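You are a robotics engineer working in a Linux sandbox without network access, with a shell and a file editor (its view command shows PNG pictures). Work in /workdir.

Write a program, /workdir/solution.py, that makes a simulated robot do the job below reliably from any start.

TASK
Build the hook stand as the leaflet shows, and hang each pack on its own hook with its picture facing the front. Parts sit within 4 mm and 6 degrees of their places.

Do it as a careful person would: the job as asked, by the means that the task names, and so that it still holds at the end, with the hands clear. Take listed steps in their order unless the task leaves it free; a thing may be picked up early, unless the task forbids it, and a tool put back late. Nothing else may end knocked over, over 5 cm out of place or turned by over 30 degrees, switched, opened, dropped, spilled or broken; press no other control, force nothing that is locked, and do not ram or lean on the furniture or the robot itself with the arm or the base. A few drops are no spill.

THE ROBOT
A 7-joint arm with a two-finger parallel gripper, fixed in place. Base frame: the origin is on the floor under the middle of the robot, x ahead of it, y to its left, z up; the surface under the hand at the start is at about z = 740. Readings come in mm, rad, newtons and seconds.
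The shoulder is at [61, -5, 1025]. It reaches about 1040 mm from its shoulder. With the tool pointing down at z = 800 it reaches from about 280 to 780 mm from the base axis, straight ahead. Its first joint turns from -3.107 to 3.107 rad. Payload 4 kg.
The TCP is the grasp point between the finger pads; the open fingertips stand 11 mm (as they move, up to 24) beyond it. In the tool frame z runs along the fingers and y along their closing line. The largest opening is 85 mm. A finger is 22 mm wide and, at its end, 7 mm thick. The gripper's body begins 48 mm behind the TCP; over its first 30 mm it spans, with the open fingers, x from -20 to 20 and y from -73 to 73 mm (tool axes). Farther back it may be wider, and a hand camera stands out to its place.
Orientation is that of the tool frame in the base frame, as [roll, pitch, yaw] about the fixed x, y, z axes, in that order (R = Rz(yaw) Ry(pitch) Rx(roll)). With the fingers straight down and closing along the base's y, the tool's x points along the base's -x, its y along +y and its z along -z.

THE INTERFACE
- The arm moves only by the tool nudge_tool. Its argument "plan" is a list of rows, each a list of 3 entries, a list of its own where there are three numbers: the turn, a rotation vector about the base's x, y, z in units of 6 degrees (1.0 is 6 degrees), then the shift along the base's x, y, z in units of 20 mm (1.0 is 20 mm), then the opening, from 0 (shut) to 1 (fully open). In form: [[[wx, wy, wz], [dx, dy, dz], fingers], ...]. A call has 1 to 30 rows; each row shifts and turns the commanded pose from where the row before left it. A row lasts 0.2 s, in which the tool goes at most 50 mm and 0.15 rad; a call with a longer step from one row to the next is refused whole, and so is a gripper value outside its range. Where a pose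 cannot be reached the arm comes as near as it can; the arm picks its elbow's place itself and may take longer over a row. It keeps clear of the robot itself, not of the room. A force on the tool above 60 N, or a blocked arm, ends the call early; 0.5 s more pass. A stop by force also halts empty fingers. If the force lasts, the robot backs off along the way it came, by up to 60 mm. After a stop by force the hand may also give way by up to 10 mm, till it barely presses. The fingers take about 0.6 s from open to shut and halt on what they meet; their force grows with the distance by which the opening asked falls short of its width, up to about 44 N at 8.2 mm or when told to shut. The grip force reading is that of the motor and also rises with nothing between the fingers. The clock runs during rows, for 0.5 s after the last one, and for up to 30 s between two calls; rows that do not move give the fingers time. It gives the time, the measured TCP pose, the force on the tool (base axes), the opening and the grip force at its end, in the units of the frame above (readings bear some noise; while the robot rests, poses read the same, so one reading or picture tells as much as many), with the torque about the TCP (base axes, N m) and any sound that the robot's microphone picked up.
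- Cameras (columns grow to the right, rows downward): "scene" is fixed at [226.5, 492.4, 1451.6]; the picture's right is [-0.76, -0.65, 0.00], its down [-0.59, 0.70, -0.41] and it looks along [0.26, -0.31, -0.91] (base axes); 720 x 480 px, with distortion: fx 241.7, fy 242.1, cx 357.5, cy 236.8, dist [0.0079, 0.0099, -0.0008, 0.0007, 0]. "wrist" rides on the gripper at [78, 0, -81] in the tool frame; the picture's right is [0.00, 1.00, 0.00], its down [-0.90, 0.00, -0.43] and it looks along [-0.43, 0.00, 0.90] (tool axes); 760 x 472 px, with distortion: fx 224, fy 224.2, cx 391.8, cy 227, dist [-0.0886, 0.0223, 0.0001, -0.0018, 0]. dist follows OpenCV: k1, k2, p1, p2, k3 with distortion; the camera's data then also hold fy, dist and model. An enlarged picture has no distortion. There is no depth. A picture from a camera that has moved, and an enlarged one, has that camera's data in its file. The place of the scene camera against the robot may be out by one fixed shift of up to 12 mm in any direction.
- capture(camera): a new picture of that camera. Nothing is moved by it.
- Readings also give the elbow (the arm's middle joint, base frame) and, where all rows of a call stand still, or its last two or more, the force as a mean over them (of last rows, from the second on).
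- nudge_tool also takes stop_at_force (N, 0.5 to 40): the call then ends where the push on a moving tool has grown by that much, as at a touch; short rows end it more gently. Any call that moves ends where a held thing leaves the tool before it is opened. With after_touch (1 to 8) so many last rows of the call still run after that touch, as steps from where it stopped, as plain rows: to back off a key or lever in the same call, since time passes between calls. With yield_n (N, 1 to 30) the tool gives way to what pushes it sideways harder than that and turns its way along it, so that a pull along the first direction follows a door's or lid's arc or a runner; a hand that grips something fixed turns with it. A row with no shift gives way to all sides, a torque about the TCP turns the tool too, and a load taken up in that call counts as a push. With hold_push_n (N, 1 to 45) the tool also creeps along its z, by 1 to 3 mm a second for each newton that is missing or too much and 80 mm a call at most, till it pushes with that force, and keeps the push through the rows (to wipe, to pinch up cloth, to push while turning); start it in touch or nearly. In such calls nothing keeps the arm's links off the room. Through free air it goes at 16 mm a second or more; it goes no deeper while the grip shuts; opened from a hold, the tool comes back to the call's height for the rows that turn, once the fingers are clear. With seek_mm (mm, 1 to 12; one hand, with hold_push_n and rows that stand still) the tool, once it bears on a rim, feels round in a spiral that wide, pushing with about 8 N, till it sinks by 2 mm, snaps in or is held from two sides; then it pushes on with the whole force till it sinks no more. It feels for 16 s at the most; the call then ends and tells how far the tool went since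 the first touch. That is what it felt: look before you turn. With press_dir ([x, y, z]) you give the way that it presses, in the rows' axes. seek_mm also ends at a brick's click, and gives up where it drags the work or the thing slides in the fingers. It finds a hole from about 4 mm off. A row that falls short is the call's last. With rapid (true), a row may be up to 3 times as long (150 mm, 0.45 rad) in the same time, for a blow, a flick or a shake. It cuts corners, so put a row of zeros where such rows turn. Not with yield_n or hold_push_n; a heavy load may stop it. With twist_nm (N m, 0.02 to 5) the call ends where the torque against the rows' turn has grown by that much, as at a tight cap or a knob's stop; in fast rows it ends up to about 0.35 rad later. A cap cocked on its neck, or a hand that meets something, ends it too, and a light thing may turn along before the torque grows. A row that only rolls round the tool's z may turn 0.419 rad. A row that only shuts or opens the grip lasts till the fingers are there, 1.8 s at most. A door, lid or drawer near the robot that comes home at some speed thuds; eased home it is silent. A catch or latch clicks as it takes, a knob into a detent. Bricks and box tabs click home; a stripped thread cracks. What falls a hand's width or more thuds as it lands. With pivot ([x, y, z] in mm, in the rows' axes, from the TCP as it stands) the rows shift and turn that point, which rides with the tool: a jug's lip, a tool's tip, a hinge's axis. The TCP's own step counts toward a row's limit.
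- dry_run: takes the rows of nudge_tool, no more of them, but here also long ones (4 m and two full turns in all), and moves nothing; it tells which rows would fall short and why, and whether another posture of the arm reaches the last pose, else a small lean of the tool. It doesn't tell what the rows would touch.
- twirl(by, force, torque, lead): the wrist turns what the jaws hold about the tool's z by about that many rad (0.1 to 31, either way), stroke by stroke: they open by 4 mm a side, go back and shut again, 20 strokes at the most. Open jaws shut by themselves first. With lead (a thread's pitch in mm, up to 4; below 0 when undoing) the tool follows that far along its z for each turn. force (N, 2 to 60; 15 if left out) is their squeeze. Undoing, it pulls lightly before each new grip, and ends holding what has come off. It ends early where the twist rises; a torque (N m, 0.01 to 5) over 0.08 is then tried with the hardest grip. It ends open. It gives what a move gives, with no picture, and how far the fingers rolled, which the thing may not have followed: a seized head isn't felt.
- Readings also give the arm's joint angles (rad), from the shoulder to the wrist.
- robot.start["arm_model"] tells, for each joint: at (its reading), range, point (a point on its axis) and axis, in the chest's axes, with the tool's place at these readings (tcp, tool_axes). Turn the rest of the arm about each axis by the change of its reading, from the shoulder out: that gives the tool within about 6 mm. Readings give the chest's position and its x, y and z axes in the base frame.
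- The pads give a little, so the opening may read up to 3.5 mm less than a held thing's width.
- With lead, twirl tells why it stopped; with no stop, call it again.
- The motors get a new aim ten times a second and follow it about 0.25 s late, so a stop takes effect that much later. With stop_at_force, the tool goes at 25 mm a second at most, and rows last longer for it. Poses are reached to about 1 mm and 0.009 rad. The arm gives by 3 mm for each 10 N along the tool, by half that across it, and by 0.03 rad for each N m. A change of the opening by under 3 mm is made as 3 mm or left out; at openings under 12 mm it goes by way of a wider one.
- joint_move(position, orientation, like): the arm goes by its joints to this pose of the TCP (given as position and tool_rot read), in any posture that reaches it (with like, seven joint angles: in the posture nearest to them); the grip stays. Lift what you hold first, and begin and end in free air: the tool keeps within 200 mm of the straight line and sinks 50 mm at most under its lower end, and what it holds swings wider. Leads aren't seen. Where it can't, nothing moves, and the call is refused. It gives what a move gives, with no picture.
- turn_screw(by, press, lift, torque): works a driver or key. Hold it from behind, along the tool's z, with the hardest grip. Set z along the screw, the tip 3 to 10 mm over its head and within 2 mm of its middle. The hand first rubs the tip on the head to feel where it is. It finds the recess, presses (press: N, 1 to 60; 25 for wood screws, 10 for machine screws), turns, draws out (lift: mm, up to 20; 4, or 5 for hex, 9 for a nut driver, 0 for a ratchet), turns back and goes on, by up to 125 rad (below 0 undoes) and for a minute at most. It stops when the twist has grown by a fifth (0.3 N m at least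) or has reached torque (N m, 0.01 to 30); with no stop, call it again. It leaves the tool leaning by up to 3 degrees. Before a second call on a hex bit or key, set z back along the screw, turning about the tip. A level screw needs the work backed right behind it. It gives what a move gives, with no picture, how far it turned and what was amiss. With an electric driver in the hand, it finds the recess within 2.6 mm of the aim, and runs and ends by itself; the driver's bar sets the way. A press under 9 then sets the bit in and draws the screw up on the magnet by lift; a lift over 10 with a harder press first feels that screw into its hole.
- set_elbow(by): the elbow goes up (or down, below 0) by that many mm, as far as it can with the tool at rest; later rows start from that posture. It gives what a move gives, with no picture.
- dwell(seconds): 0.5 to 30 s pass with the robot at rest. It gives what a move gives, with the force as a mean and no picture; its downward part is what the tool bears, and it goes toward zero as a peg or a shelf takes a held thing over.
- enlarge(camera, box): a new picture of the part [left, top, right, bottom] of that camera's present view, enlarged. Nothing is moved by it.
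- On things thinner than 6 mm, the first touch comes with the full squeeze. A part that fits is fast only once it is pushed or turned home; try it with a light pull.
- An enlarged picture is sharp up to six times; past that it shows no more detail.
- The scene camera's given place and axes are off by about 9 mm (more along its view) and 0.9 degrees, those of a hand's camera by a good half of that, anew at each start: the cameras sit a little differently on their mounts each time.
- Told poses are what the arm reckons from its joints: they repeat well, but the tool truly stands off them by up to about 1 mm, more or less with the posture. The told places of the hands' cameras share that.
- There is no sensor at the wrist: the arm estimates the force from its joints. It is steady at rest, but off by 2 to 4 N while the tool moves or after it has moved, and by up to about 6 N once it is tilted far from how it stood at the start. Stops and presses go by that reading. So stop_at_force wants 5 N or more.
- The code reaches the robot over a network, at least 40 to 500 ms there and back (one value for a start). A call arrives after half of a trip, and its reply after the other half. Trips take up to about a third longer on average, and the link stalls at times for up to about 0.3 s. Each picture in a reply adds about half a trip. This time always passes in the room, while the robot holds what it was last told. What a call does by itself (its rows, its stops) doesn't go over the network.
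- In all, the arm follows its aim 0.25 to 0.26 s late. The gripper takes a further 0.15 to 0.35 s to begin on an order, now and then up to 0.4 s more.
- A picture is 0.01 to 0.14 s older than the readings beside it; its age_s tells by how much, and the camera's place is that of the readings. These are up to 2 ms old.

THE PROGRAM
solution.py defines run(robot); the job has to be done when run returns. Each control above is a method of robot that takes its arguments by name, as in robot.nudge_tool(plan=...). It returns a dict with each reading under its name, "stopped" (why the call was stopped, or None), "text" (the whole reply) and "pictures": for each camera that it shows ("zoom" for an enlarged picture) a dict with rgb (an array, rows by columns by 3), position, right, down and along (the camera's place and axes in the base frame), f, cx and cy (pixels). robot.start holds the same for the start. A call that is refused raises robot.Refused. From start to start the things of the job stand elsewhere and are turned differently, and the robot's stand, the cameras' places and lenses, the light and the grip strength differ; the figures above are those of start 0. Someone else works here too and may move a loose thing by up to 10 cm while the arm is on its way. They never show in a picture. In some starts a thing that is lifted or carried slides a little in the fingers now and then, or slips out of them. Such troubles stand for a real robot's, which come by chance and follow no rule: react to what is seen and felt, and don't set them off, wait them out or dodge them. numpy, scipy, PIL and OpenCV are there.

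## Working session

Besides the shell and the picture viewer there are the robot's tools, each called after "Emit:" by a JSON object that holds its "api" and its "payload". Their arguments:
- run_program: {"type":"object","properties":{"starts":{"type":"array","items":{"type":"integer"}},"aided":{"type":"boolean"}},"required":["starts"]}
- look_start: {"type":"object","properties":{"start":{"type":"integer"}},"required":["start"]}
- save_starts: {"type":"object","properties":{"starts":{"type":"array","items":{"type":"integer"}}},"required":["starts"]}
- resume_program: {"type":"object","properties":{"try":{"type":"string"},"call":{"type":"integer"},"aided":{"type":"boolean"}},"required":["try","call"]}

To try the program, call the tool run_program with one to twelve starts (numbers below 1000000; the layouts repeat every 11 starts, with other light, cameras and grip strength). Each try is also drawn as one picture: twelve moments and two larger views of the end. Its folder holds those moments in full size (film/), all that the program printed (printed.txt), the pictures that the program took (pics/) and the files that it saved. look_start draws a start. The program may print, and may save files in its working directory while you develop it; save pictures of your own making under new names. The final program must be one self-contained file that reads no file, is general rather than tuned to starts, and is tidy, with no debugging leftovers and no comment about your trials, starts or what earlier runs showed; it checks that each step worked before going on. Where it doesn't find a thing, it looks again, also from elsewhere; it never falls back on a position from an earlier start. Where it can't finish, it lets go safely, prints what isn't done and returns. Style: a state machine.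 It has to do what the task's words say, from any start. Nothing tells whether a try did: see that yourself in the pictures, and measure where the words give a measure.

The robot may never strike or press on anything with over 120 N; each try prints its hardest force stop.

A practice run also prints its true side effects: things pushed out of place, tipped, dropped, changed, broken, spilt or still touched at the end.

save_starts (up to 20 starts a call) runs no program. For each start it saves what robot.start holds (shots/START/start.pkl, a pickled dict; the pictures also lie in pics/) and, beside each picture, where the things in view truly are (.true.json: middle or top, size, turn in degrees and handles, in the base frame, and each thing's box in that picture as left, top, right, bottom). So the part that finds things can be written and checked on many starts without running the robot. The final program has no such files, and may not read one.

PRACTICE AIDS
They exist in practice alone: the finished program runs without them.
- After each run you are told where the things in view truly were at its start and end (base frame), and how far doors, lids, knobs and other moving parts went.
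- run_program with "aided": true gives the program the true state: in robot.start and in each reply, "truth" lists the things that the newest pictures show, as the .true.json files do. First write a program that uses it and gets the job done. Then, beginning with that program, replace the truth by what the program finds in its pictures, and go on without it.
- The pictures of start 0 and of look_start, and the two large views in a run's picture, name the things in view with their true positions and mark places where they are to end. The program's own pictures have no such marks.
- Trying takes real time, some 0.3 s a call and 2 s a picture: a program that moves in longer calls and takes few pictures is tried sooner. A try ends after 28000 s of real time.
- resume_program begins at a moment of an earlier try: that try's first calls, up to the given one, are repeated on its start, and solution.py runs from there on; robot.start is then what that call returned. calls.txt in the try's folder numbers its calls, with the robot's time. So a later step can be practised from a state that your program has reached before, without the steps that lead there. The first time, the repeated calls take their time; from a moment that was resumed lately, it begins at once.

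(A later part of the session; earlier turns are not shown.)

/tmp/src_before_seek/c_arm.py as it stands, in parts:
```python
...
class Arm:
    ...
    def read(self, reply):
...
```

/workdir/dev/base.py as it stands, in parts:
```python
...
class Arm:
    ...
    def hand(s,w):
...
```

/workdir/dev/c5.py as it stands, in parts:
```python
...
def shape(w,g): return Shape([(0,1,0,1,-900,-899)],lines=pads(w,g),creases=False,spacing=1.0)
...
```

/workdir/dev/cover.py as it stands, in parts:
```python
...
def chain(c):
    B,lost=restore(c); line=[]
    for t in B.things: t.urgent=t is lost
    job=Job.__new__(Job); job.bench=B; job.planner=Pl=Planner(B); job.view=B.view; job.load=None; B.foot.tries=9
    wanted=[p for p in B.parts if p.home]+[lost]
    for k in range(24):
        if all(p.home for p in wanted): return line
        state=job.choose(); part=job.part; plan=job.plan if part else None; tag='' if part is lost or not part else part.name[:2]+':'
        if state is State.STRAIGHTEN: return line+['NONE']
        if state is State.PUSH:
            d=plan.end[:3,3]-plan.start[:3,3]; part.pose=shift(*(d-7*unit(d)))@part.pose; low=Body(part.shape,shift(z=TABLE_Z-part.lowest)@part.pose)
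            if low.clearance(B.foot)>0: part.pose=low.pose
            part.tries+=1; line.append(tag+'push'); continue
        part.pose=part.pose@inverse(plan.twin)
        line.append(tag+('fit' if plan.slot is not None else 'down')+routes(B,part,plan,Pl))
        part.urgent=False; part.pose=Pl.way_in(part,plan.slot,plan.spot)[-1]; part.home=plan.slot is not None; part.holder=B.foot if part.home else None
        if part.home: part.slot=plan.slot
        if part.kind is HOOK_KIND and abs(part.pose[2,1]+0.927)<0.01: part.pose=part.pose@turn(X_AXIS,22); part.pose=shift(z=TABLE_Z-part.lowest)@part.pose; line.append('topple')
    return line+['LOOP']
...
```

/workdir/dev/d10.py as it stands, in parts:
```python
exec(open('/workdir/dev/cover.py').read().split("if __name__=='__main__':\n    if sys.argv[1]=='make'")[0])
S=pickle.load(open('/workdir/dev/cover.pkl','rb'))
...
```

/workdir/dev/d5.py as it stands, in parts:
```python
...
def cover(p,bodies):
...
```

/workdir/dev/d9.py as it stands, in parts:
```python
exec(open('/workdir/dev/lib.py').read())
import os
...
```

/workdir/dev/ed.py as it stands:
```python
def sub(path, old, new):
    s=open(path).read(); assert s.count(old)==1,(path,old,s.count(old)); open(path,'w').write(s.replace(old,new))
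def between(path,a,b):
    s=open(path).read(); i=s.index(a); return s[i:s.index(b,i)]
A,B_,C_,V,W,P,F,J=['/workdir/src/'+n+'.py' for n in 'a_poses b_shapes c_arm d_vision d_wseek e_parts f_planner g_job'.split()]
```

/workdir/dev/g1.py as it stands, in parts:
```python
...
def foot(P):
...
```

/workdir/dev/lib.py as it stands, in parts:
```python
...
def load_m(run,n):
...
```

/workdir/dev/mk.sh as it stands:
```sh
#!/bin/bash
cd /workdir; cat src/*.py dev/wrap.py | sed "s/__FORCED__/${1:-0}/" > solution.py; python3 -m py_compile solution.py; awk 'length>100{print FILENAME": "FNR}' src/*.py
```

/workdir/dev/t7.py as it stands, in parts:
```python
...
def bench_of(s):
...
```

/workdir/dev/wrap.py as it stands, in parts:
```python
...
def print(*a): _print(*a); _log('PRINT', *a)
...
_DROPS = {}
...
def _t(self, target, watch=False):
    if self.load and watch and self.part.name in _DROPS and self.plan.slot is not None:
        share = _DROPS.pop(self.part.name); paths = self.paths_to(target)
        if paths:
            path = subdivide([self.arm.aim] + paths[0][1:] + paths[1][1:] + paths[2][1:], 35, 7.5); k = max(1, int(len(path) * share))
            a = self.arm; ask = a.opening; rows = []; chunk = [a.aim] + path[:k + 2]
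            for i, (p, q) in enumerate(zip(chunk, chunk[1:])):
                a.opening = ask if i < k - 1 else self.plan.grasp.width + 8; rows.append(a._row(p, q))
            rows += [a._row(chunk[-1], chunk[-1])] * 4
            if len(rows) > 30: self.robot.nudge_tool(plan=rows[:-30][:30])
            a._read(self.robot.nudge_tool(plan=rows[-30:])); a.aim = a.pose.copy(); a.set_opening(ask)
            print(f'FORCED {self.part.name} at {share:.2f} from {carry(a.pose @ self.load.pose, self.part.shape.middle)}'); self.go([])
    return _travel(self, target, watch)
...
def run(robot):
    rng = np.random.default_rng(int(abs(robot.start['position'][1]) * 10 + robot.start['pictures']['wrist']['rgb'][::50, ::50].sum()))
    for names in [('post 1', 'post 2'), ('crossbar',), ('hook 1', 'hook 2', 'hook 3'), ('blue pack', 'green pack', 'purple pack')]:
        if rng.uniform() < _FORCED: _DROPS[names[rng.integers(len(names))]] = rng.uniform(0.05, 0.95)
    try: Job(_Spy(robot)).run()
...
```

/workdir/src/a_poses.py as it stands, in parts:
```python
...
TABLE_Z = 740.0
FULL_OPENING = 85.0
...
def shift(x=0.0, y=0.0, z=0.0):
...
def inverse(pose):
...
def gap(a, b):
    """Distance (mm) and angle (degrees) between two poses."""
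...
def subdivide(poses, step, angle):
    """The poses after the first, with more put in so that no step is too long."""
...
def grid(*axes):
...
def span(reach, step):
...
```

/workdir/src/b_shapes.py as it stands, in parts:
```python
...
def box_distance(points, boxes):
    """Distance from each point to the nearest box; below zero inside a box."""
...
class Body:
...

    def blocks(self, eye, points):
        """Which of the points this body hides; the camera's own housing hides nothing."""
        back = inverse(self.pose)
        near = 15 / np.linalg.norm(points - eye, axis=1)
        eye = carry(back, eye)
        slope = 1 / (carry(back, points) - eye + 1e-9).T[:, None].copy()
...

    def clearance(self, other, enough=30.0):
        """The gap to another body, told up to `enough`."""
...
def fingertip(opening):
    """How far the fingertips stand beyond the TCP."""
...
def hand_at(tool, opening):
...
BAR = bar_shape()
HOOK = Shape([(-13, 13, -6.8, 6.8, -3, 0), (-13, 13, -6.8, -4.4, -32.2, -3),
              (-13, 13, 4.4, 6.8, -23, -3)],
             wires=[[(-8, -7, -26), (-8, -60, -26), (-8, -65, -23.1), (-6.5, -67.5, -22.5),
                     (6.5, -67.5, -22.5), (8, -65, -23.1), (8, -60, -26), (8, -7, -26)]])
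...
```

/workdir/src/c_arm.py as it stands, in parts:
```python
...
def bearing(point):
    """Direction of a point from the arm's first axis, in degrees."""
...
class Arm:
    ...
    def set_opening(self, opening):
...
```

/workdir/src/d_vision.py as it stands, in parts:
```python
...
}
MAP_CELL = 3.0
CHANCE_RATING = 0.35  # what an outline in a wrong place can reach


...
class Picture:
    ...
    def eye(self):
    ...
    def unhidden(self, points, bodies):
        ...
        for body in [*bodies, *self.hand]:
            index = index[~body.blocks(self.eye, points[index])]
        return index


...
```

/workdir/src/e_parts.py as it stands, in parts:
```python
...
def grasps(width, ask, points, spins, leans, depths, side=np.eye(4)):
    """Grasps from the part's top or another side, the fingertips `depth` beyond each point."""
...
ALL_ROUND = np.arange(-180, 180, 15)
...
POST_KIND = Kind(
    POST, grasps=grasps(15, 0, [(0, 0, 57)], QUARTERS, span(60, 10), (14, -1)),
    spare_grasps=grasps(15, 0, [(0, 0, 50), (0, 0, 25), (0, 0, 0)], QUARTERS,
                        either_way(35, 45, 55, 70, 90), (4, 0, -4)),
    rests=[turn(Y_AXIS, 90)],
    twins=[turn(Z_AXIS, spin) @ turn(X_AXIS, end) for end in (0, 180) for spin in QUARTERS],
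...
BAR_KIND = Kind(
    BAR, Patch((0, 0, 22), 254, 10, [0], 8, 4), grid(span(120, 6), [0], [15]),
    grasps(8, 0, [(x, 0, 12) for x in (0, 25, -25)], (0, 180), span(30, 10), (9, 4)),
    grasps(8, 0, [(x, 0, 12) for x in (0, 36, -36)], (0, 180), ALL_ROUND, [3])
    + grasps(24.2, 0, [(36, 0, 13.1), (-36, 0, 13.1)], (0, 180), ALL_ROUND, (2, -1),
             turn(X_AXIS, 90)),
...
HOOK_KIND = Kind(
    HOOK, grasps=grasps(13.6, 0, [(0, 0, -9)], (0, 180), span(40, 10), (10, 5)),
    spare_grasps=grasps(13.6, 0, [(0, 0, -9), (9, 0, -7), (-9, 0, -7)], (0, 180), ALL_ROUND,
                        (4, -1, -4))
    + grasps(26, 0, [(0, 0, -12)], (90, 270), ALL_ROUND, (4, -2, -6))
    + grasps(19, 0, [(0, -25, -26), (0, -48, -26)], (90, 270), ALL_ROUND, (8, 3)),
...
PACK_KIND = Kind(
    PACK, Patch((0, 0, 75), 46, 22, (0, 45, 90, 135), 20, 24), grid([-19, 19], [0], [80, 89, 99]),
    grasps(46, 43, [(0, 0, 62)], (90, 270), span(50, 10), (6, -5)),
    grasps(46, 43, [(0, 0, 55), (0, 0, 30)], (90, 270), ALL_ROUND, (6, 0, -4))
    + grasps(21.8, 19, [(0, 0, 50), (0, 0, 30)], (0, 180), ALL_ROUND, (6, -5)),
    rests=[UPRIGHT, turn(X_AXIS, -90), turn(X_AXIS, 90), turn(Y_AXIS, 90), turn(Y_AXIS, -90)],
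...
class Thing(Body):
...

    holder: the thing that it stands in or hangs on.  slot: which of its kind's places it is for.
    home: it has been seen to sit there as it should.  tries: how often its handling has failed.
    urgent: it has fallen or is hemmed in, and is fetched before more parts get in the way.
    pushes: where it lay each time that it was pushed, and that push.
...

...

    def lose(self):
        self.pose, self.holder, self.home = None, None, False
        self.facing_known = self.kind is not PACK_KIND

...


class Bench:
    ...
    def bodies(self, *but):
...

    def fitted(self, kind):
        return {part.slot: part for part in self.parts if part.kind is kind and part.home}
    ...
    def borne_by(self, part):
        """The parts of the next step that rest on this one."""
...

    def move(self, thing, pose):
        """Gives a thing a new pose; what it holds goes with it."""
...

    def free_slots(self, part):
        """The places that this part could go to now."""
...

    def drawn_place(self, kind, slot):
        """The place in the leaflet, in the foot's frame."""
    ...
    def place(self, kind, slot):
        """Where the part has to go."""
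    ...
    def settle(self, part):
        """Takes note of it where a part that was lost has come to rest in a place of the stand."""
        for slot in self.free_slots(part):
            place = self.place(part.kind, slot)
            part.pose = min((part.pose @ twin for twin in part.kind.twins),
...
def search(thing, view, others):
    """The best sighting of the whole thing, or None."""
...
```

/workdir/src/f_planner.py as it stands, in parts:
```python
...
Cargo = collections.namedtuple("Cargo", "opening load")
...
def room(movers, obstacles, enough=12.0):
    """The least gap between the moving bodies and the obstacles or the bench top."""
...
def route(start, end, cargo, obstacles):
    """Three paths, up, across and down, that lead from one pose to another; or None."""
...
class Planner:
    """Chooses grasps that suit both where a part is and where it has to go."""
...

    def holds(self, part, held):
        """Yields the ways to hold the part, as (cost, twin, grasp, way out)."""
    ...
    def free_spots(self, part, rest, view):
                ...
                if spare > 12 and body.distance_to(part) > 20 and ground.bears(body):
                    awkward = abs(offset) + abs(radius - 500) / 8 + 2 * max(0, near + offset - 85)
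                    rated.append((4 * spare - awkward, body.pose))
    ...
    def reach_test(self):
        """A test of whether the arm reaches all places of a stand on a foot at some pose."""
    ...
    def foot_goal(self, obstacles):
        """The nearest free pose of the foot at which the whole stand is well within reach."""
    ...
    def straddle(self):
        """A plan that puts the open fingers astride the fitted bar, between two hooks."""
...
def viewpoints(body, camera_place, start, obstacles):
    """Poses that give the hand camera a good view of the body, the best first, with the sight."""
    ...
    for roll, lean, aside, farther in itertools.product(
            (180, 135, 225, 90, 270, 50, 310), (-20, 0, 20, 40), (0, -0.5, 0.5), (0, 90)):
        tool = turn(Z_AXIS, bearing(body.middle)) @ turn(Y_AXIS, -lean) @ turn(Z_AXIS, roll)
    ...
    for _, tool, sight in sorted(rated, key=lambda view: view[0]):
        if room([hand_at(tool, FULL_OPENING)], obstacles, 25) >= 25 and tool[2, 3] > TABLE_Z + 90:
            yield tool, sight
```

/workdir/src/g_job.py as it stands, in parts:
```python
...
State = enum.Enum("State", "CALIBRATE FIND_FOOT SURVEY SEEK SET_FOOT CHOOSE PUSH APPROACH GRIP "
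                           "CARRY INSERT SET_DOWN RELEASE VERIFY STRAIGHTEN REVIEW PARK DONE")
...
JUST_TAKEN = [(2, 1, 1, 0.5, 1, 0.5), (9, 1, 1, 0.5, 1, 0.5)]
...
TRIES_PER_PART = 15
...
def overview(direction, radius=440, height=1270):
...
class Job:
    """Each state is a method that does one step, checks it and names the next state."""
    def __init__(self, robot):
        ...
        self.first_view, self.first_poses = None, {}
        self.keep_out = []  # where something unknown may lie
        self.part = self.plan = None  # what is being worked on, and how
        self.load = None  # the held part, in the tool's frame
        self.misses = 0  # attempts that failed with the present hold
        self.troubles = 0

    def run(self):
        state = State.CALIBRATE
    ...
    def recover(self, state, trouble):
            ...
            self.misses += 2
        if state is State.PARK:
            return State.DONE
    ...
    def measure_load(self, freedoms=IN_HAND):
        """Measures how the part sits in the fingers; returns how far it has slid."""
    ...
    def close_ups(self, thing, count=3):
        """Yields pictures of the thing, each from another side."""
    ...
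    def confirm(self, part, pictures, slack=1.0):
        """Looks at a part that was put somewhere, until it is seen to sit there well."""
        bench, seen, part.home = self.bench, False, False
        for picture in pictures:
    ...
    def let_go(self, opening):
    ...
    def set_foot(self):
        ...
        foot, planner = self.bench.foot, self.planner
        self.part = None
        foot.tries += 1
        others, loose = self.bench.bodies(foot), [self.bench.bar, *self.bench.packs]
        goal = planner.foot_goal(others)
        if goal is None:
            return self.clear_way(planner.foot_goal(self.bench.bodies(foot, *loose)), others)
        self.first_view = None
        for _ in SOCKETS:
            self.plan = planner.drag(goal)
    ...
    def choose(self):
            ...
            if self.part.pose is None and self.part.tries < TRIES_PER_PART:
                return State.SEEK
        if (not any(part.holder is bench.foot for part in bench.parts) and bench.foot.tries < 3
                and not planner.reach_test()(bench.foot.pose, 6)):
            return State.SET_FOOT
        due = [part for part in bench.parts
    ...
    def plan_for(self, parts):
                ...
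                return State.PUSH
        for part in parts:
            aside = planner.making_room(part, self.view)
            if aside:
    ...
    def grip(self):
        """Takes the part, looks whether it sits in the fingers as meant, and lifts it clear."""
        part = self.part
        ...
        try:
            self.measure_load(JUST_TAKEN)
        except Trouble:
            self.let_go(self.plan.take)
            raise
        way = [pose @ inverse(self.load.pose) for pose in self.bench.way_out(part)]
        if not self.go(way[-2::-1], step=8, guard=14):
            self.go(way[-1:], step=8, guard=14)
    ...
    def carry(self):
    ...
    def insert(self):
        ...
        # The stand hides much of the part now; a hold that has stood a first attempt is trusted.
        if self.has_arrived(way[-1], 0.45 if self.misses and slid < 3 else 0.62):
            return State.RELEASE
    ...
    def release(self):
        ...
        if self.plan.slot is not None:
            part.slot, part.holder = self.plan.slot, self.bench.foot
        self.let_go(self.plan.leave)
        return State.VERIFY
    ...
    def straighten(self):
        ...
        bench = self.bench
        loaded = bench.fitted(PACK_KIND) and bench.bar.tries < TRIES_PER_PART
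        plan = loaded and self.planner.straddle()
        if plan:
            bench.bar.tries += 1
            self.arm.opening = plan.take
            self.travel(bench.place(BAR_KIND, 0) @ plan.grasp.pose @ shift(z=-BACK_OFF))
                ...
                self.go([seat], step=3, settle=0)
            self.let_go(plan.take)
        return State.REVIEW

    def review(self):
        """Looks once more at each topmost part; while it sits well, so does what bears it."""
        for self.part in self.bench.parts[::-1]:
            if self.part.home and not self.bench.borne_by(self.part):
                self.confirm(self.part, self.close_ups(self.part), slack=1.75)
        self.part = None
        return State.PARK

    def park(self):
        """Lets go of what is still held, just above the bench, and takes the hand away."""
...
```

View /workdir/v/a.jpg

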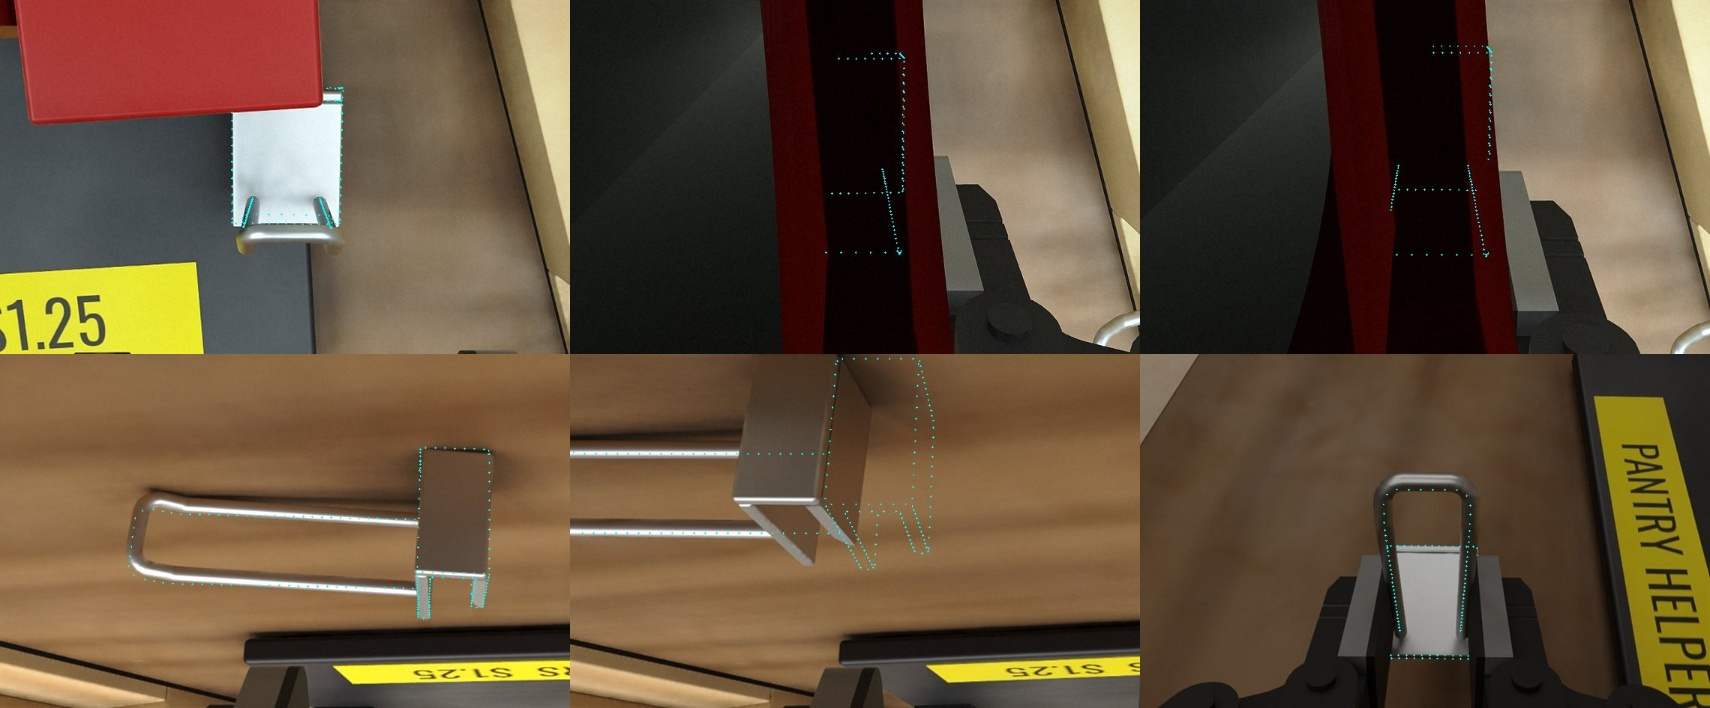

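```bash
cd /workdir; export OMP_NUM_THREADS=1; sed -n 400,411p runs/032_start53/log.txt | grep plan; cat > dev/d11.py <<'E'
exec(open('/workdir/dev/lib.py').read())
d=load_m('032_start53',86); tool=d['picture'].hand[0].pose@shift(z=70); rel=inverse(d['found'])@tool
print('tip in hook frame',carry(rel,[0,0,fingertip(13.6)]),'z',rel[:3,2],'y',rel[:3,1])
def area(shape,g,side):
    pad=grid(span(10,1),[side*(g.width/2-0.8)],fingertip(g.width)-np.arange(0.5,30,1))
    return (box_distance(carry(g.pose,pad),shape.boxes)<0).sum()
g=min(HOOK_KIND.grasps+HOOK_KIND.spare_grasps,key=lambda g:gap(g.pose,rel)[0]+gap(g.pose,rel)[1]); print(g.cost,g.lean,gap(g.pose,rel),area(HOOK,g,1),area(HOOK,g,-1))
for k in (POST_KIND,BAR_KIND,HOOK_KIND,PACK_KIND):
    for w in sorted({g.width for g in k.grasps+k.spare_grasps}):
        a=np.array([min(area(k.shape,g,1),area(k.shape,g,-1)) for g in k.grasps+k.spare_grasps if g.width==w]); print(w,len(a),np.percentile(a,[0,5,10,25,50,100]))
E
python3 dev/d11.py
```

```text
  plan hook 1 slot 0 lean 45 cost 58.5 w13.6 open 35.6/35.6 
tip in hook frame [ -3.    -0.15 -11.54] z [-0.71  0.03 -0.71] y [-0.01  1.    0.05]
58.5 45 (np.float64(0.9971862979739792), 3.006738587929358) 293 293
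15 464 [ 63.  67.  84. 153. 204. 423.]
8 228 [252.  278.8 294.  336.  399.  596. ]
24.2 192 [ 63.   66.   66.  114.  135.5 179. ]
13.6 468 [  0.    23.15  49.   133.   210.   513.  ]
19 192 [ 0.  0.  0.  0.  0. 52.]
26 144 [ 20.    21.15  27.    43.75  63.5  109.  ]
21.8 192 [378. 390. 390. 481. 611. 630.]
46 332 [134. 153. 153. 231. 363. 630.]
```

```bash
cd /workdir; grep -h '  place' runs/0[23]*/log.txt | sort | uniq | tr '\n' ' '; python3 - <<'E'
exec(open('/workdir/dev/lib.py').read())
for n in (44,49,54):
    d=load_m('032_start55',n); p=d['picture']
    print([(round(float(box_distance(carry(inverse(o.pose),p.eye)[None],o.shape.boxes)[0]),1),round(p.hand[0].clearance(o),1)) for o in d['oth'] if o.shape is BAR])
E
grep -h -E 'INSERT' -A12 runs/032*/log.txt | grep -E ' m[0-9]+ .*pack' | awk '{print $4}' | sort | uniq -c | tr '\n' ' '
```

```text
  place [ 68.2  -0.8 -78. ]   place [ 71.8  -3.3 -77.6]   place [ 73.   -2.7 -88.3]   place [ 73.3  -3.6 -88.9]   place [ 73.9   3.4 -80.7]   place [ 73.9   3.4 -80.8]   place [ 74.3  -2.5 -89.7]   place [ 74.7   3.5 -67.4]   place [ 75.3   1.8 -80. ]   place [ 76.    1.  -85.6]   place [ 76.1   0.3 -83.3]   place [ 78.3   5.1 -87.9]   place [ 78.6  -1.9 -86.4]   place [ 79.6   0.9 -70.9]   place [ 82.1   1.  -82. ]   place [ 82.3   3.3 -92.8]   place [ 86.2   0.4 -90.7] [(6.4, np.float64(3.3))]
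[(10.7, np.float64(7.2))]
[(10.3, np.float64(6.7))]
      2 r0.58       1 r0.59       1 r0.63       1 r0.67       1 r0.69       1 r0.78       2 r0.79       1 r0.81       2 r0.82       1 r0.83       2 r0.84       5 r0.85       1 r0.86       2 r0.87       2 r0.88       2 r0.89       1 r0.90 
```

```bash
cd /workdir; grep -H -E 'PRINT (GRIP|INSERT|SET_DOWN|VERIFY|REVIEW|RELEASE|APPROACH|SURVEY|SEEK|CHOOSE|PUSH|STRAIGHTEN)' runs/0[23]*/log.txt | sed 's/runs.//; s/.log.txt:PRINT//' | grep -v '^02[0-2]' | cut -c1-110 | uniq -c | head -50; grep -h -A8 '^GRIP' runs/0[23]*/log.txt | grep -E '^ m[0-9]+' | python3 -c "
import sys,re,numpy as np
R=[]
for l in sys.stdin:
    m=re.search(r'r([\d.]+) v\d+ f\d+ d\[(.*?)\] \[(.*?)\]',l); R.append((float(m[1]),np.abs(np.array(m[2].split(),float)).max(),np.abs(np.array(m[3].split(),float)).max()))
R=np.array(R); print(len(R),np.percentile(R,[2,10,50,90,98],axis=0).round(2))"
```

```text
      1 024_start39 GRIP: the post 1 has left the fingers
      1 032_start53 GRIP: could not take hold of the hook 1
      1 032_start53 APPROACH: the hook 1 is not where it was
      1 032_start54 GRIP: the crossbar has left the fingers
      1 032_start54 SEEK: the green pack is nowhere to be seen
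      1 032_start54 INSERT: the purple pack did not go in
      1 032_start54 INSERT: the blue pack did not go in
      3 032_start55 GRIP: cannot make out the hook 3 in the fingers
      1 032_start55 APPROACH: stopped on the way down
215 [[0.35 0.1  0.1 ]
 [0.74 0.3  0.2 ]
 [0.83 0.9  0.4 ]
 [0.9  1.96 0.9 ]
 [0.93 4.88 1.57]]
```

```bash
cd /workdir; export OMP_NUM_THREADS=1; python3 - <<'E'
exec(open('/workdir/dev/ed.py').read())
sub(P,"""    spare_grasps=grasps(13.6, 0, [(0, 0, -9), (9, 0, -7), (-9, 0, -7)], (0, 180), ALL_ROUND,
                        (4, -1, -4))
""","""    spare_grasps=grasps(13.6, 0, [(0, 0, -9), (5, 0, -7), (-5, 0, -7)], (0, 180), ALL_ROUND,
                        (4, -1))
""")
sub(B_,'''    def blocks(self, eye, points):
        """Which of the points this body hides; the camera's own housing hides nothing."""
        back = inverse(self.pose)
        near = 15 / np.linalg.norm(points - eye, axis=1)
''','''    def blocks(self, eye, points, beyond=0.0):
        """Which of the points this body hides with what lies `beyond` this far from the eye."""
        back = inverse(self.pose)
        near = beyond / np.linalg.norm(points - eye, axis=1)
''')
sub(V,"""            index = index[~body.blocks(self.eye, points[index])]""","""            index = index[~body.blocks(self.eye, points[index], HOUSING * (body in self.hand))]""")
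sub(V,"MAP_CELL = 3.0\n","MAP_CELL = 3.0\nHOUSING = 15.0  # within this distance of its lens, the hand hides nothing from its camera\n")
sub(J,"""        try:
            self.measure_load(JUST_TAKEN)
        except Trouble:
            self.let_go(self.plan.take)
            raise
""","""        with contextlib.suppress(Trouble):  # the stand may be in the way; it is measured again
            self.measure_load(JUST_TAKEN)
""")
sub(J,'"""Takes the part, looks whether it sits in the fingers as meant, and lifts it clear."""','"""Takes the part, looks how it sits in the fingers, and lifts it clear."""')
sub(F,"max(0, near + offset - 85)","max(0, near + offset - 75)")
sub(J,"0.45 if self.misses and slid < 3 else 0.62","0.45 if self.misses and slid < 3 else 0.56")
# strict order
sub(P,between(P,"    def free_slots(self, part):","    def drawn_place"),'''    def vacant_slots(self, part):
        """The places that would do for this part, and that no other has taken."""
        step = next(step for step in self.steps if part in step)
        taken = [other.slot for other in step if other is not part and other.holder is self.foot]
        return [slot for slot in ([part.slot] if part in self.packs else range(len(step)))
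                if slot not in taken]

    def free_slots(self, part):
        """The places that this part may go to now: none till the steps before it are done."""
        earlier = itertools.takewhile(lambda other: other.kind is not part.kind, self.parts)
        return self.vacant_slots(part) if all(other.home for other in earlier) else []

''')
sub(P,"        for slot in self.free_slots(part):\n            place","        for slot in self.vacant_slots(part):\n            place")
sub(P,between(P,"    def fitted(self, kind):","    def holds"),"")
sub(P,"""    home: it has been seen to sit there as it should.  tries: how often its handling has failed.
""","""    home: it has been seen to sit there as it should.  doubtful: something has happened since.
    tries: how often its handling has failed.
""")
sub(P,"self.pose, self.holder, self.home = None, None, False","self.pose, self.holder, self.home, self.doubtful = None, None, False, False")
sub(P,"""    def move(self, thing, pose):""","""    def doubt(self):
        for part in self.parts:
            part.doubtful = part.home

    def to_review(self):
        \"\"\"The doubtful parts that bear no part in its place, which would vouch for them.\"\"\"
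        return [part for part in self.parts[::-1] if part.home and part.doubtful
                and not any(other.home for other in self.borne_by(part))]

    def move(self, thing, pose):""")
sub(J,"""        self.keep_out = []
        if self.part and not isinstance""","""        self.keep_out = []
        self.bench.doubt()
        if self.part and not isinstance""")
sub(J,"""                return State.SEEK
        if (not any""","""                return State.SEEK
        if bench.to_review():
            return State.REVIEW
        if (not any""")
sub(J,"""        self.part = None
        return State.STRAIGHTEN

    def plan_for(self, parts):
        \"\"\"Plans the simplest move that gets one of the parts on; None where there is none.\"\"\"
        planner = self.planner
        for self.part in parts:
""","""        self.part = None
        return State.PARK if due or self.straightened else State.STRAIGHTEN

    def plan_for(self, group):
        \"\"\"Plans the simplest move that gets one of the parts on; None where there is none.\"\"\"
        planner, parts = self.planner, [part for part in group if not self.bench.borne_by(part)]
        for self.part in parts:
""")
sub(J,"""        for part in parts:
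            aside = planner.making_room""","""        for part in group:
            aside = planner.making_room""")
sub(J,"""        loaded = bench.fitted(PACK_KIND) and bench.bar.tries < TRIES_PER_PART
        plan = loaded and self.planner.straddle()
        if plan:
            bench.bar.tries += 1
""","""        plan = all(part.home for part in bench.parts) and self.planner.straddle()
        if plan:
""")
sub(J,between(J,"""            self.let_go(plan.take)
        return State.REVIEW""","    def park(self):"),'''            self.let_go(plan.take)
        self.straightened = True
        bench.doubt()
        return State.CHOOSE

    def review(self):
        """Looks once more at a part that was in its place."""
        self.part = self.bench.to_review()[0]
        self.confirm(self.part, self.close_ups(self.part), slack=1.75)
        return State.CHOOSE

''')
sub(J,"bench, seen, part.home = self.bench, False, False","bench, seen, part.home, part.doubtful = self.bench, False, False, False")
sub(J,"        self.troubles = 0\n","        self.troubles = 0\n        self.straightened = False\n")
sub(J,"""            part.slot, part.holder = self.plan.slot, self.bench.foot
""","""            part.slot, part.holder, self.straightened = self.plan.slot, self.bench.foot, False
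""")
sub(F,"(0, -0.5, 0.5), (0, 90)):","(0, -0.5, 0.5), (0, 40, 90)):")
sub(F,"""        if room([hand_at(tool, FULL_OPENING)], obstacles, 25) >= 25 and tool[2, 3] > TABLE_Z + 90:
""","""        hand = hand_at(tool, FULL_OPENING)
        if hand.lowest > TABLE_Z + 122 and room([hand], obstacles, 25) >= 25:
""")
E
grep -n "fitted" src/*.py dev/t7.py dev/cover.py dev/wrap.py; sed -n '/def choose/,/def replan/p;/def straighten/,$p;/def confirm/,/Handling/p' src/g_job.py
```

```text
src/f_planner.py:427:        """A plan that puts the open fingers astride the fitted bar, between two hooks."""
    def confirm(self, part, pictures, slack=1.0):
        """Looks at a part that was put somewhere, until it is seen to sit there well."""
        bench, seen, part.home, part.doubtful = self.bench, False, False, False
        for picture in pictures:
            found = self.measure_at_rest(part, picture)
            if found.rating < CLEAR_SIGHTING:
                continue
            seen, part.pose = True, found.pose
            if not part.holder:
                return
            if not bench.sits_well(part, slack):
                self.measure_stand(bench.foot)
                part.pose = found.pose
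            if part.kind is PACK_KIND:
                self.read_facing(part, picture)
            if bench.sits_well(part, slack):
                part.home = True
                if part.kind in (POST_KIND, BAR_KIND):
                    part.pose = bench.place(part.kind, part.slot)
                return
        if not seen:
            part.lose()
        raise Trouble(f"the {part.name} is not as it was put")

    # Handling.
    def choose(self):
        """Takes the next part in the leaflet's order and plans its move."""
        bench, planner = self.bench, self.planner
        if self.load:
            return self.replan()
        for self.part in bench.parts:
            if self.part.pose is None and self.part.tries < TRIES_PER_PART:
                return State.SEEK
        if bench.to_review():
            return State.REVIEW
        if (not any(part.holder is bench.foot for part in bench.parts) and bench.foot.tries < 3
                and not planner.reach_test()(bench.foot.pose, 6)):
            return State.SET_FOOT
        due = [part for part in bench.parts
               if not part.home and part.pose is not None and part.tries < TRIES_PER_PART]
        # Packs go from the middle, while there is room beside that hook.
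        due.sort(key=lambda part: (part.slot != 1, part.tries, radius_of(part.middle)))
        groups = [[part] for part in due if part.urgent]
        groups += [[part for part in due if part in step and bench.free_slots(part)]
                   for step in bench.steps]
        for group in groups:
            state = self.plan_for(group)
            if state:
                return state
        self.part = None
        return State.PARK if due or self.straightened else State.STRAIGHTEN

    def plan_for(self, group):
        """Plans the simplest move that gets one of the parts on; None where there is none."""
        planner, parts = self.planner, [part for part in group if not self.bench.borne_by(part)]
        for self.part in parts:
            if not self.part.facing_known:
                self.inspect_pack(self.part)
            plan = planner.fitting(self.part)
            if plan:
                return self.adopt(plan)
        for detour, self.part in itertools.product((planner.stopover, planner.set_down), parts):
            plan = detour(self.part, self.view)
            if plan:
                self.part.tries += 1
                return self.adopt(plan)
        for self.part in parts:
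            self.plan = not self.part.holder and planner.push(self.part, self.view)
            if self.plan:
                return State.PUSH
        for part in group:
            aside = planner.making_room(part, self.view)
            if aside:
                part.tries, part.urgent, self.part = part.tries + 1, True, aside[0]
                return self.adopt(aside[1])
        return None

    def replan(self):
    def straighten(self):
        """Eases the bar back with a finger, for the packs draw the posts forward in their play."""
        bench = self.bench
        plan = all(part.home for part in bench.parts) and self.planner.straddle()
        if plan:
            self.arm.opening = plan.take
            self.travel(bench.place(BAR_KIND, 0) @ plan.grasp.pose @ shift(z=-BACK_OFF))
            self.measure_stand(bench.foot)
            seat = bench.place(BAR_KIND, 0) @ plan.grasp.pose
            touch, pushed = (shift(*bench.foot.pose[:3, 1] * (plan.take / 2 - 4 + y)) @ seat
                             for y in (-5, 5.5))
            self.go([seat @ shift(z=-BACK_OFF)], step=15, settle=0)
            if self.go([seat], step=8, guard=10):
                self.go([blend(seat, touch, 0.5), pushed], step=1.5, guard=8)
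                self.go([touch], step=0.6, settle=0)
                self.go([seat], step=3, settle=0)
            self.let_go(plan.take)
        self.straightened = True
        bench.doubt()
        return State.CHOOSE

    def review(self):
        """Looks once more at a part that was in its place."""
        self.part = self.bench.to_review()[0]
        self.confirm(self.part, self.close_ups(self.part), slack=1.75)
        return State.CHOOSE

    def park(self):
        """Lets go of what is still held, just above the bench, and takes the hand away."""
        if self.load:
            down = shift(z=TABLE_Z - self.part.lowest) @ self.arm.aim
            with contextlib.suppress(Trouble):
                self.go([down], step=4, guard=8)
            self.let_go(self.plan.grasp.width + 16)
        self.travel(overview(bearing(self.arm.pose[:3, 3])))
        return State.DONE


def run(robot):
    Job(robot).run()
```

```bash
cd /workdir; export OMP_NUM_THREADS=1; python3 - <<'E'
exec(open('/workdir/dev/ed.py').read())
sub(J,"bench, seen, part.home, part.doubtful = self.bench, False, False, False","bench, seen = self.bench, False")
sub(J,"""                part.home = True
                if part.kind in""","""                part.home, part.doubtful = True, False
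                if part.kind in""")
sub(J,"""        if not seen:
            part.lose()
        raise""","""        part.home = False
        if not seen:
            part.lose()
        raise""")
Wp='/workdir/dev/wrap.py'
sub(Wp,"if self.load and watch and self.part.name in _DROPS and self.plan.slot is not None:","if self.load and watch and _DROPS.get(self.part.name, 2) < 1 and self.plan.slot is not None:")
sub(Wp,"def run(robot):","""_go = Job.go
def _g(self, poses, **o):
    if self.load and o.get('step') == 6 and o.get('settle') == 3 and _DROPS.get(self.part.name, 0) >= 1:
        share = _DROPS.pop(self.part.name) - 1; a = self.arm; ask = a.opening
        path = subdivide([a.aim] + list(poses), 2, 2); a.move(path[:max(1, int(len(path) * share))], step=6, guard=o['guard'])
        a.set_opening(self.plan.grasp.width + 8); a.set_opening(self.plan.grasp.width + 8); a.set_opening(ask)
        print(f'FORCED {self.part.name} in insertion at {share:.2f}')
    return _go(self, poses, **o)
Job.go = _g
def run(robot):""")
sub(Wp,"rng.uniform(0.05, 0.95)","rng.uniform(0.05, 0.95) if rng.uniform() > __INSERT__ else rng.uniform(1, 1.6)")
sub('/workdir/dev/mk.sh','sed "s/__FORCED__/${1:-0}/"','sed "s/__FORCED__/${1:-0}/; s/__INSERT__/${2:-0}/"')
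sub('/workdir/dev/cover.py',"job.load=None;","job.load=None; job.straightened=True;")
sub('/workdir/dev/cover.py',"if state is State.STRAIGHTEN:","if state is State.PARK:")
E
cat > dev/d12.py <<'E'
exec(open('/workdir/dev/t7.py').read().split("if __name__")[0])
place=shift(78,0,-81); place[:3,:3]=np.transpose([[0,1,0],[-.9,0,-.43],[-.43,0,.9]])
def count(B,part):
    start=overview(bearing(B.foot.middle)); taken=[]
    for tool,sight in viewpoints(part,place,start,B.bodies()):
        if all(sight@o<0.85 for o in taken) and route(start,tool,Cargo(85,None),B.bodies()):
            taken.append(sight)
            if len(taken)==3: break
    return len(taken)
for s in range(11):
    B=bench_of(s); Pl=Planner(B)
    if not Pl.reach_test()(B.foot.pose,6): B.move(B.foot,Pl.foot_goal(B.bodies(B.foot)))
    out=[count(B,p) for p in B.packs]; out.append('|')
    for step in B.steps:
        for k,p in enumerate(step): p.slot=k; p.pose=B.place(p.kind,k); p.holder=B.foot; p.home=True
        out+=[count(B,p) for p in step]
    print(s,*out)
E
python3 dev/d12.py; python3 dev/t7.py 2>&1 | cut -c1-60
```

```text
0 3 3 3 | 3 3 3 3 3 3 3 3 3
1 3 2 3 | 3 3 3 3 3 3 3 3 3
2 3 3 3 | 3 3 3 3 3 3 3 3 3
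3 3 3 3 | 3 3 3 3 3 3 3 2 3
4 2 3 3 | 3 3 3 3 3 3 3 3 3
5 3 3 3 | 3 3 3 3 3 3 3 3 3
6 3 3 3 | 3 3 3 3 3 3 3 3 3
7 3 3 3 | 3 3 3 3 3 3 3 3 3
8 3 2 3 | 3 3 3 3 3 3 3 3 3
9 3 3 3 | 3 3 3 3 3 3 3 3 3
10 3 3 3 | 3 3 3 3 3 3 3 3 3
0 | po0 l-0 c0 o22/22 e79/67 | po1 l-0 c0 o22/22 e89/83 | cr
1 DRAG 48/0 | po0 l10 c13 o22/22 e84/28 | po1 l10 c13 o22/22
2 | po0 l10 c13 o22/22 e62/41 | po1 l20 c26 o22/22 e71/32 | 
3 DRAG 18/0 | po0 l-0 c0 o22/22 e60/62 | po1 l10 c13 o22/22 
4 | po0 l10 c13 o22/22 e83/30 | po1 l10 c13 o22/22 e37/49 | 
5 | po1 l-0 c0 o22/22 e89/66 | po0 l-10 c10 o22/22 e88/21 | 
6 | po1 l-0 c0 o22/22 e85/60 | po0 l-10 c10 o22/22 e46/38 | 
7 DRAG 24/0 | po0 l-0 c0 o22/22 e70/56 | po1 l10 c13 o22/22 
8 | po0 l-0 c0 o22/22 e81/78 | po1 l10 c13 o22/22 e87/72 | c
9 DRAG 42/0 | po1 l-0 c0 o22/22 e52/24 | po0 l-20 c20 o22/22
10 | po0 l-0 c0 o22/22 e87/52 | po1 l-0 c0 o22/22 e93/73 | c
```

```bash
cd /workdir; bash dev/mk.sh 0.8 0.75
```

```text
(no output)
```

Emit:
{"api": "run_program", "payload": {"starts": [57,58,59,60], "aided": true}}

```text
start 57: the program ran to its end; ended at 2888 s after 638 calls; force stops 0; side effects: none; picture: runs/033_start57/film.png
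truly, at the start (base frame, mm): stand foot middle [411.0, 487.0, 761.0], turned -42.0 degrees; square post middle [691.0, 392.0, 823.0], turned -44.0 degrees; square post middle [657.0, 357.0, 823.0], turned -44.0 degrees; crossbar middle [244.0, 417.0, 752.0], turned -46.0 degrees; loop hook middle [612.0, 329.0, 771.0], turned -134.0 degrees; bag clip pack middle [252.0, 619.0, 792.0], turned 140.0 degrees; loop hook middle [572.0, 287.0, 771.0], turned -134.0 degrees; jar label pack middle [324.0, 668.0, 792.0], turned -47.0 degrees; loop hook middle [532.0, 245.0, 771.0], turned -134.0 degrees; drying sachet pack middle [231.0, 571.0, 792.0], turned -57.0 degrees; top rail middle [709.0, 58.0, 751.0], turned -45.0 degrees; sale flash middle [740.0, 146.0, 783.0], turned -45.0 degrees; sign stem middle [811.0, 76.0, 781.0], turned 135.0 degrees; fitting block middle [793.0, 143.0, 749.0], turned -45.0 degrees; sign frame middle [822.0, 171.0, 799.0], turned -45.0 degrees
truly, at the end (base frame, mm): stand foot middle [411.0, 487.0, 761.0], turned -42.0 degrees; square post middle [520.0, 437.0, 827.0], turned 48.0 degrees; square post middle [348.0, 589.0, 827.0], turned 48.0 degrees; crossbar middle [434.0, 513.0, 894.0], turned 138.0 degrees; loop hook middle [612.0, 329.0, 771.0], turned -134.0 degrees; bag clip pack middle [252.0, 619.0, 792.0], turned 140.0 degrees; loop hook middle [572.0, 287.0, 771.0], turned -134.0 degrees; jar label pack middle [324.0, 668.0, 792.0], turned -47.0 degrees; loop hook middle [532.0, 245.0, 771.0], turned -134.0 degrees; drying sachet pack middle [231.0, 571.0, 792.0], turned -57.0 degrees
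truly, parts that move: yellow mailer right inner wall turns from 90 (shut) to 0 (open) degrees: 0 at the start, 0 to 0 on the way, 0 at the end; yellow mailer right wall top turns from 90 (shut) to 0 (open) degrees: 0 at the start, 0 to 0 on the way, 0 at the end; yellow mailer right back ear turns from 90 (shut) to 0 (open) degrees: 0 at the start, 0 to 0 on the way, 0 at the end
FORCED post 2 in insertion at 0.11
INSERT: the post 2 has left the fingers
FORCED crossbar in insertion at 0.37
INSERT: the crossbar has left the fingers
SEEK: the crossbar is nowhere to be seen
SEEK: the crossbar is nowhere to be seen
SEEK: the crossbar is nowhere to be seen
SEEK: the crossbar is nowhere to be seen
SEEK: the crossbar is nowhere to be seen
REVIEW: the post 2 is not as it was put
SEEK: the post 2 is nowhere to be seen
SEEK: the post 2 is nowhere to be seen
SEEK: the post 2 is nowhere to be seen
SEEK: the post 2 is nowhere to be seen
SEEK: the post 2 is nowhere to be seen
REVIEW: the post 1 is not as it was put
SEEK: the post 1 is nowhere to be seen
SEEK: the post 1 is nowhere to be seen
SEEK: the post 1 is nowhere to be seen
SEEK: the post 1 is nowhere to be seen
SEEK: the post 1 is nowhere to be seen
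Not in place: post 1, post 2, crossbar, hook 1, hook 2, hook 3, blue pack, green pack, purple pack

start 58: the program ran to its end; ended at 2954 s after 666 calls; force stops 0; side effects: none; picture: runs/033_start58/film.png
truly, at the start (base frame, mm): stand foot middle [460.0, 511.0, 761.0], turned 145.0 degrees; square post middle [673.0, 322.0, 823.0], turned -56.0 degrees; square post middle [633.0, 295.0, 823.0], turned -56.0 degrees; crossbar middle [309.0, 375.0, 752.0], turned -41.0 degrees; loop hook middle [582.0, 277.0, 771.0], turned -146.0 degrees; bag clip pack middle [202.0, 590.0, 792.0], turned -68.0 degrees; loop hook middle [534.0, 245.0, 771.0], turned -146.0 degrees; jar label pack middle [279.0, 615.0, 792.0], turned -25.0 degrees; loop hook middle [486.0, 213.0, 771.0], turned -146.0 degrees; drying sachet pack middle [266.0, 523.0, 792.0], turned -61.0 degrees; hook block middle [579.0, 259.0, 762.0], turned -146.0 degrees; sale flash middle [740.0, 146.0, 783.0], turned -45.0 degrees; top rail middle [709.0, 58.0, 751.0], turned -45.0 degrees
truly, at the end (base frame, mm): stand foot middle [452.0, 500.0, 761.0], turned 145.0 degrees; square post middle [338.0, 537.0, 827.0], turned -125.0 degrees; square post middle [526.0, 405.0, 827.0], turned -125.0 degrees; crossbar middle [432.0, 471.0, 894.0], turned -35.0 degrees; loop hook middle [373.0, 398.0, 754.0], turned 81.0 degrees; bag clip pack middle [202.0, 590.0, 792.0], turned -68.0 degrees; loop hook middle [327.0, 338.0, 754.0], turned 81.0 degrees; jar label pack middle [279.0, 615.0, 792.0], turned -25.0 degrees; loop hook middle [486.0, 213.0, 771.0], turned -146.0 degrees; drying sachet pack middle [266.0, 523.0, 792.0], turned -61.0 degrees
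truly, parts that move: yellow mailer right inner wall turns from 90 (shut) to 0 (open) degrees: 0 at the start, 0 to 0 on the way, 0 at the end; yellow mailer right back ear turns from 90 (shut) to 0 (open) degrees: 0 at the start, 0 to 0 on the way, 0 at the end; yellow mailer right lid wing turns from 90 (shut) to 0 (open) degrees: 0 at the start, 0 to 0 on the way, 0 at the end; yellow mailer right wall top turns from 90 (shut) to 0 (open) degrees: 0 at the start, 0 to 0 on the way, 0 at the end; yellow mailer right outer wall turns from 90 (shut) to 0 (open) degrees: 0 at the start, 0 to 0 on the way, 0 at the end
FORCED post 2 at 0.92 from [336.7 536.5 893.9]
CARRY: the post 2 has left the fingers
FORCED crossbar in insertion at 0.00
INSERT: the crossbar has left the fingers
SEEK: the crossbar is nowhere to be seen
SEEK: the crossbar is nowhere to be seen
SEEK: the crossbar is nowhere to be seen
SEEK: the crossbar is nowhere to be seen
SEEK: the crossbar is nowhere to be seen
REVIEW: the post 2 is not as it was put
SEEK: the post 2 is nowhere to be seen
SEEK: the post 2 is nowhere to be seen
SEEK: the post 2 is nowhere to be seen
SEEK: the post 2 is nowhere to be seen
SEEK: the post 2 is nowhere to be seen
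REVIEW: the post 1 is not as it was put
SEEK: the post 1 is nowhere to be seen
SEEK: the post 1 is nowhere to be seen
SEEK: the post 1 is nowhere to be seen
Not in place: post 1, post 2, crossbar, hook 1, hook 2, hook 3, blue pack, green pack, purple pack

start 59: the program ran to its end; ended at 2897 s after 603 calls; force stops 0; side effects: none; picture: runs/033_start59/film.png
truly, at the start (base frame, mm): stand foot middle [376.0, 526.0, 761.0], turned -137.0 degrees; square post middle [591.0, 492.0, 823.0], turned -54.0 degrees; square post middle [552.0, 464.0, 823.0], turned -54.0 degrees; crossbar middle [99.0, 615.0, 752.0], turned 145.0 degrees; loop hook middle [503.0, 444.0, 771.0], turned -144.0 degrees; bag clip pack middle [320.0, 768.0, 792.0], turned 21.0 degrees; loop hook middle [456.0, 409.0, 771.0], turned -144.0 degrees; jar label pack middle [295.0, 668.0, 792.0], turned -29.0 degrees; loop hook middle [409.0, 375.0, 771.0], turned -144.0 degrees; drying sachet pack middle [110.0, 719.0, 792.0], turned -44.0 degrees
truly, at the end (base frame, mm): stand foot middle [376.0, 526.0, 761.0], turned -137.0 degrees; square post middle [315.0, 422.0, 827.0], turned -47.0 degrees; square post middle [485.0, 578.0, 827.0], turned -48.0 degrees; crossbar middle [400.0, 500.0, 894.0], turned -138.0 degrees; loop hook middle [503.0, 444.0, 771.0], turned -144.0 degrees; bag clip pack middle [320.0, 768.0, 792.0], turned 21.0 degrees; loop hook middle [456.0, 409.0, 771.0], turned -144.0 degrees; jar label pack middle [295.0, 668.0, 792.0], turned -29.0 degrees; loop hook middle [409.0, 375.0, 771.0], turned -144.0 degrees; drying sachet pack middle [110.0, 719.0, 792.0], turned -44.0 degrees
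truly, parts that move: yellow mailer right inner wall turns from 90 (shut) to 0 (open) degrees: 0 at the start, 0 to 0 on the way, 0 at the end; yellow mailer right wall top turns from 90 (shut) to 0 (open) degrees: 0 at the start, 0 to 0 on the way, 0 at the end; yellow mailer right back ear turns from 90 (shut) to 0 (open) degrees: 0 at the start, 0 to 0 on the way, 0 at the end; yellow mailer right outer wall turns from 90 (shut) to 0 (open) degrees: 0 at the start, 0 to 0 on the way, 0 at the end; yellow mailer right lid wing turns from 90 (shut) to 0 (open) degrees: 0 at the start, 0 to 0 on the way, 0 at the end; yellow mailer right front ear turns from 90 (shut) to 0 (open) degrees: -0 at the start, -0 to -0 on the way, -0 at the end
FORCED crossbar in insertion at 0.12
INSERT: the crossbar has left the fingers
SEEK: the crossbar is nowhere to be seen
SEEK: the crossbar is nowhere to be seen
SEEK: the crossbar is nowhere to be seen
SEEK: the crossbar is nowhere to be seen
SEEK: the crossbar is nowhere to be seen
REVIEW: the post 2 is not as it was put
SEEK: the post 2 is nowhere to be seen
SEEK: the post 2 is nowhere to be seen
SEEK: the post 2 is nowhere to be seen
SEEK: the post 2 is nowhere to be seen
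SEEK: the post 2 is nowhere to be seen
REVIEW: the post 1 is not as it was put
SEEK: the post 1 is nowhere to be seen
SEEK: the post 1 is nowhere to be seen
SEEK: the post 1 is nowhere to be seen
SEEK: the post 1 is nowhere to be seen
SEEK: the post 1 is nowhere to be seen
Not in place: post 1, post 2, crossbar, hook 1, hook 2, hook 3, blue pack, green pack, purple pack

start 60: the program ran to its end; ended at 2710 s after 629 calls; force stops 0; side effects: none; picture: runs/033_start60/film.png
truly, at the start (base frame, mm): stand foot middle [337.0, 555.0, 761.0], turned -58.0 degrees; square post middle [483.0, 409.0, 823.0], turned -22.0 degrees; square post middle [465.0, 365.0, 823.0], turned -22.0 degrees; crossbar middle [177.0, 436.0, 752.0], turned -48.0 degrees; loop hook middle [433.0, 322.0, 771.0], turned -112.0 degrees; bag clip pack middle [155.0, 566.0, 792.0], turned -17.0 degrees; loop hook middle [411.0, 268.0, 771.0], turned -112.0 degrees; jar label pack middle [181.0, 690.0, 792.0], turned 116.0 degrees; loop hook middle [389.0, 214.0, 771.0], turned -112.0 degrees; drying sachet pack middle [78.0, 634.0, 792.0], turned -18.0 degrees
truly, at the end (base frame, mm): stand foot middle [337.0, 555.0, 761.0], turned -58.0 degrees; square post middle [306.0, 671.0, 827.0], turned 32.0 degrees; square post middle [428.0, 476.0, 827.0], turned 32.0 degrees; crossbar middle [367.0, 573.0, 894.0], turned 122.0 degrees; loop hook middle [273.0, 430.0, 754.0], turned -146.0 degrees; bag clip pack middle [155.0, 566.0, 792.0], turned -17.0 degrees; loop hook middle [411.0, 268.0, 771.0], turned -112.0 degrees; jar label pack middle [181.0, 690.0, 792.0], turned 116.0 degrees; loop hook middle [389.0, 214.0, 771.0], turned -112.0 degrees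; drying sachet pack middle [78.0, 634.0, 792.0], turned -18.0 degrees
FORCED post 1 in insertion at 0.22
INSERT: the post 1 has left the fingers
FORCED crossbar in insertion at 0.29
INSERT: the crossbar has left the fingers
SEEK: the crossbar is nowhere to be seen
SEEK: the crossbar is nowhere to be seen
SEEK: the crossbar is nowhere to be seen
SEEK: the crossbar is nowhere to be seen
SEEK: the crossbar is nowhere to be seen
REVIEW: the post 2 is not as it was put
REVIEW: the post 1 is not as it was put
SEEK: the post 1 is nowhere to be seen
SEEK: the post 1 is nowhere to be seen
SEEK: the post 1 is nowhere to be seen
SEEK: the post 1 is nowhere to be seen
SEEK: the post 1 is nowhere to be seen
APPROACH: the post 2 is not where it was
APPROACH: the post 2 is not where it was
SEEK: the post 2 is nowhere to be seen
SEEK: the post 2 is nowhere to be seen
SEEK: the post 2 is nowhere to be seen
SEEK: the post 2 is nowhere to be seen
Not in place: post 1, post 2, crossbar, hook 1, hook 2, hook 3, blue pack, green pack, purple pack
```

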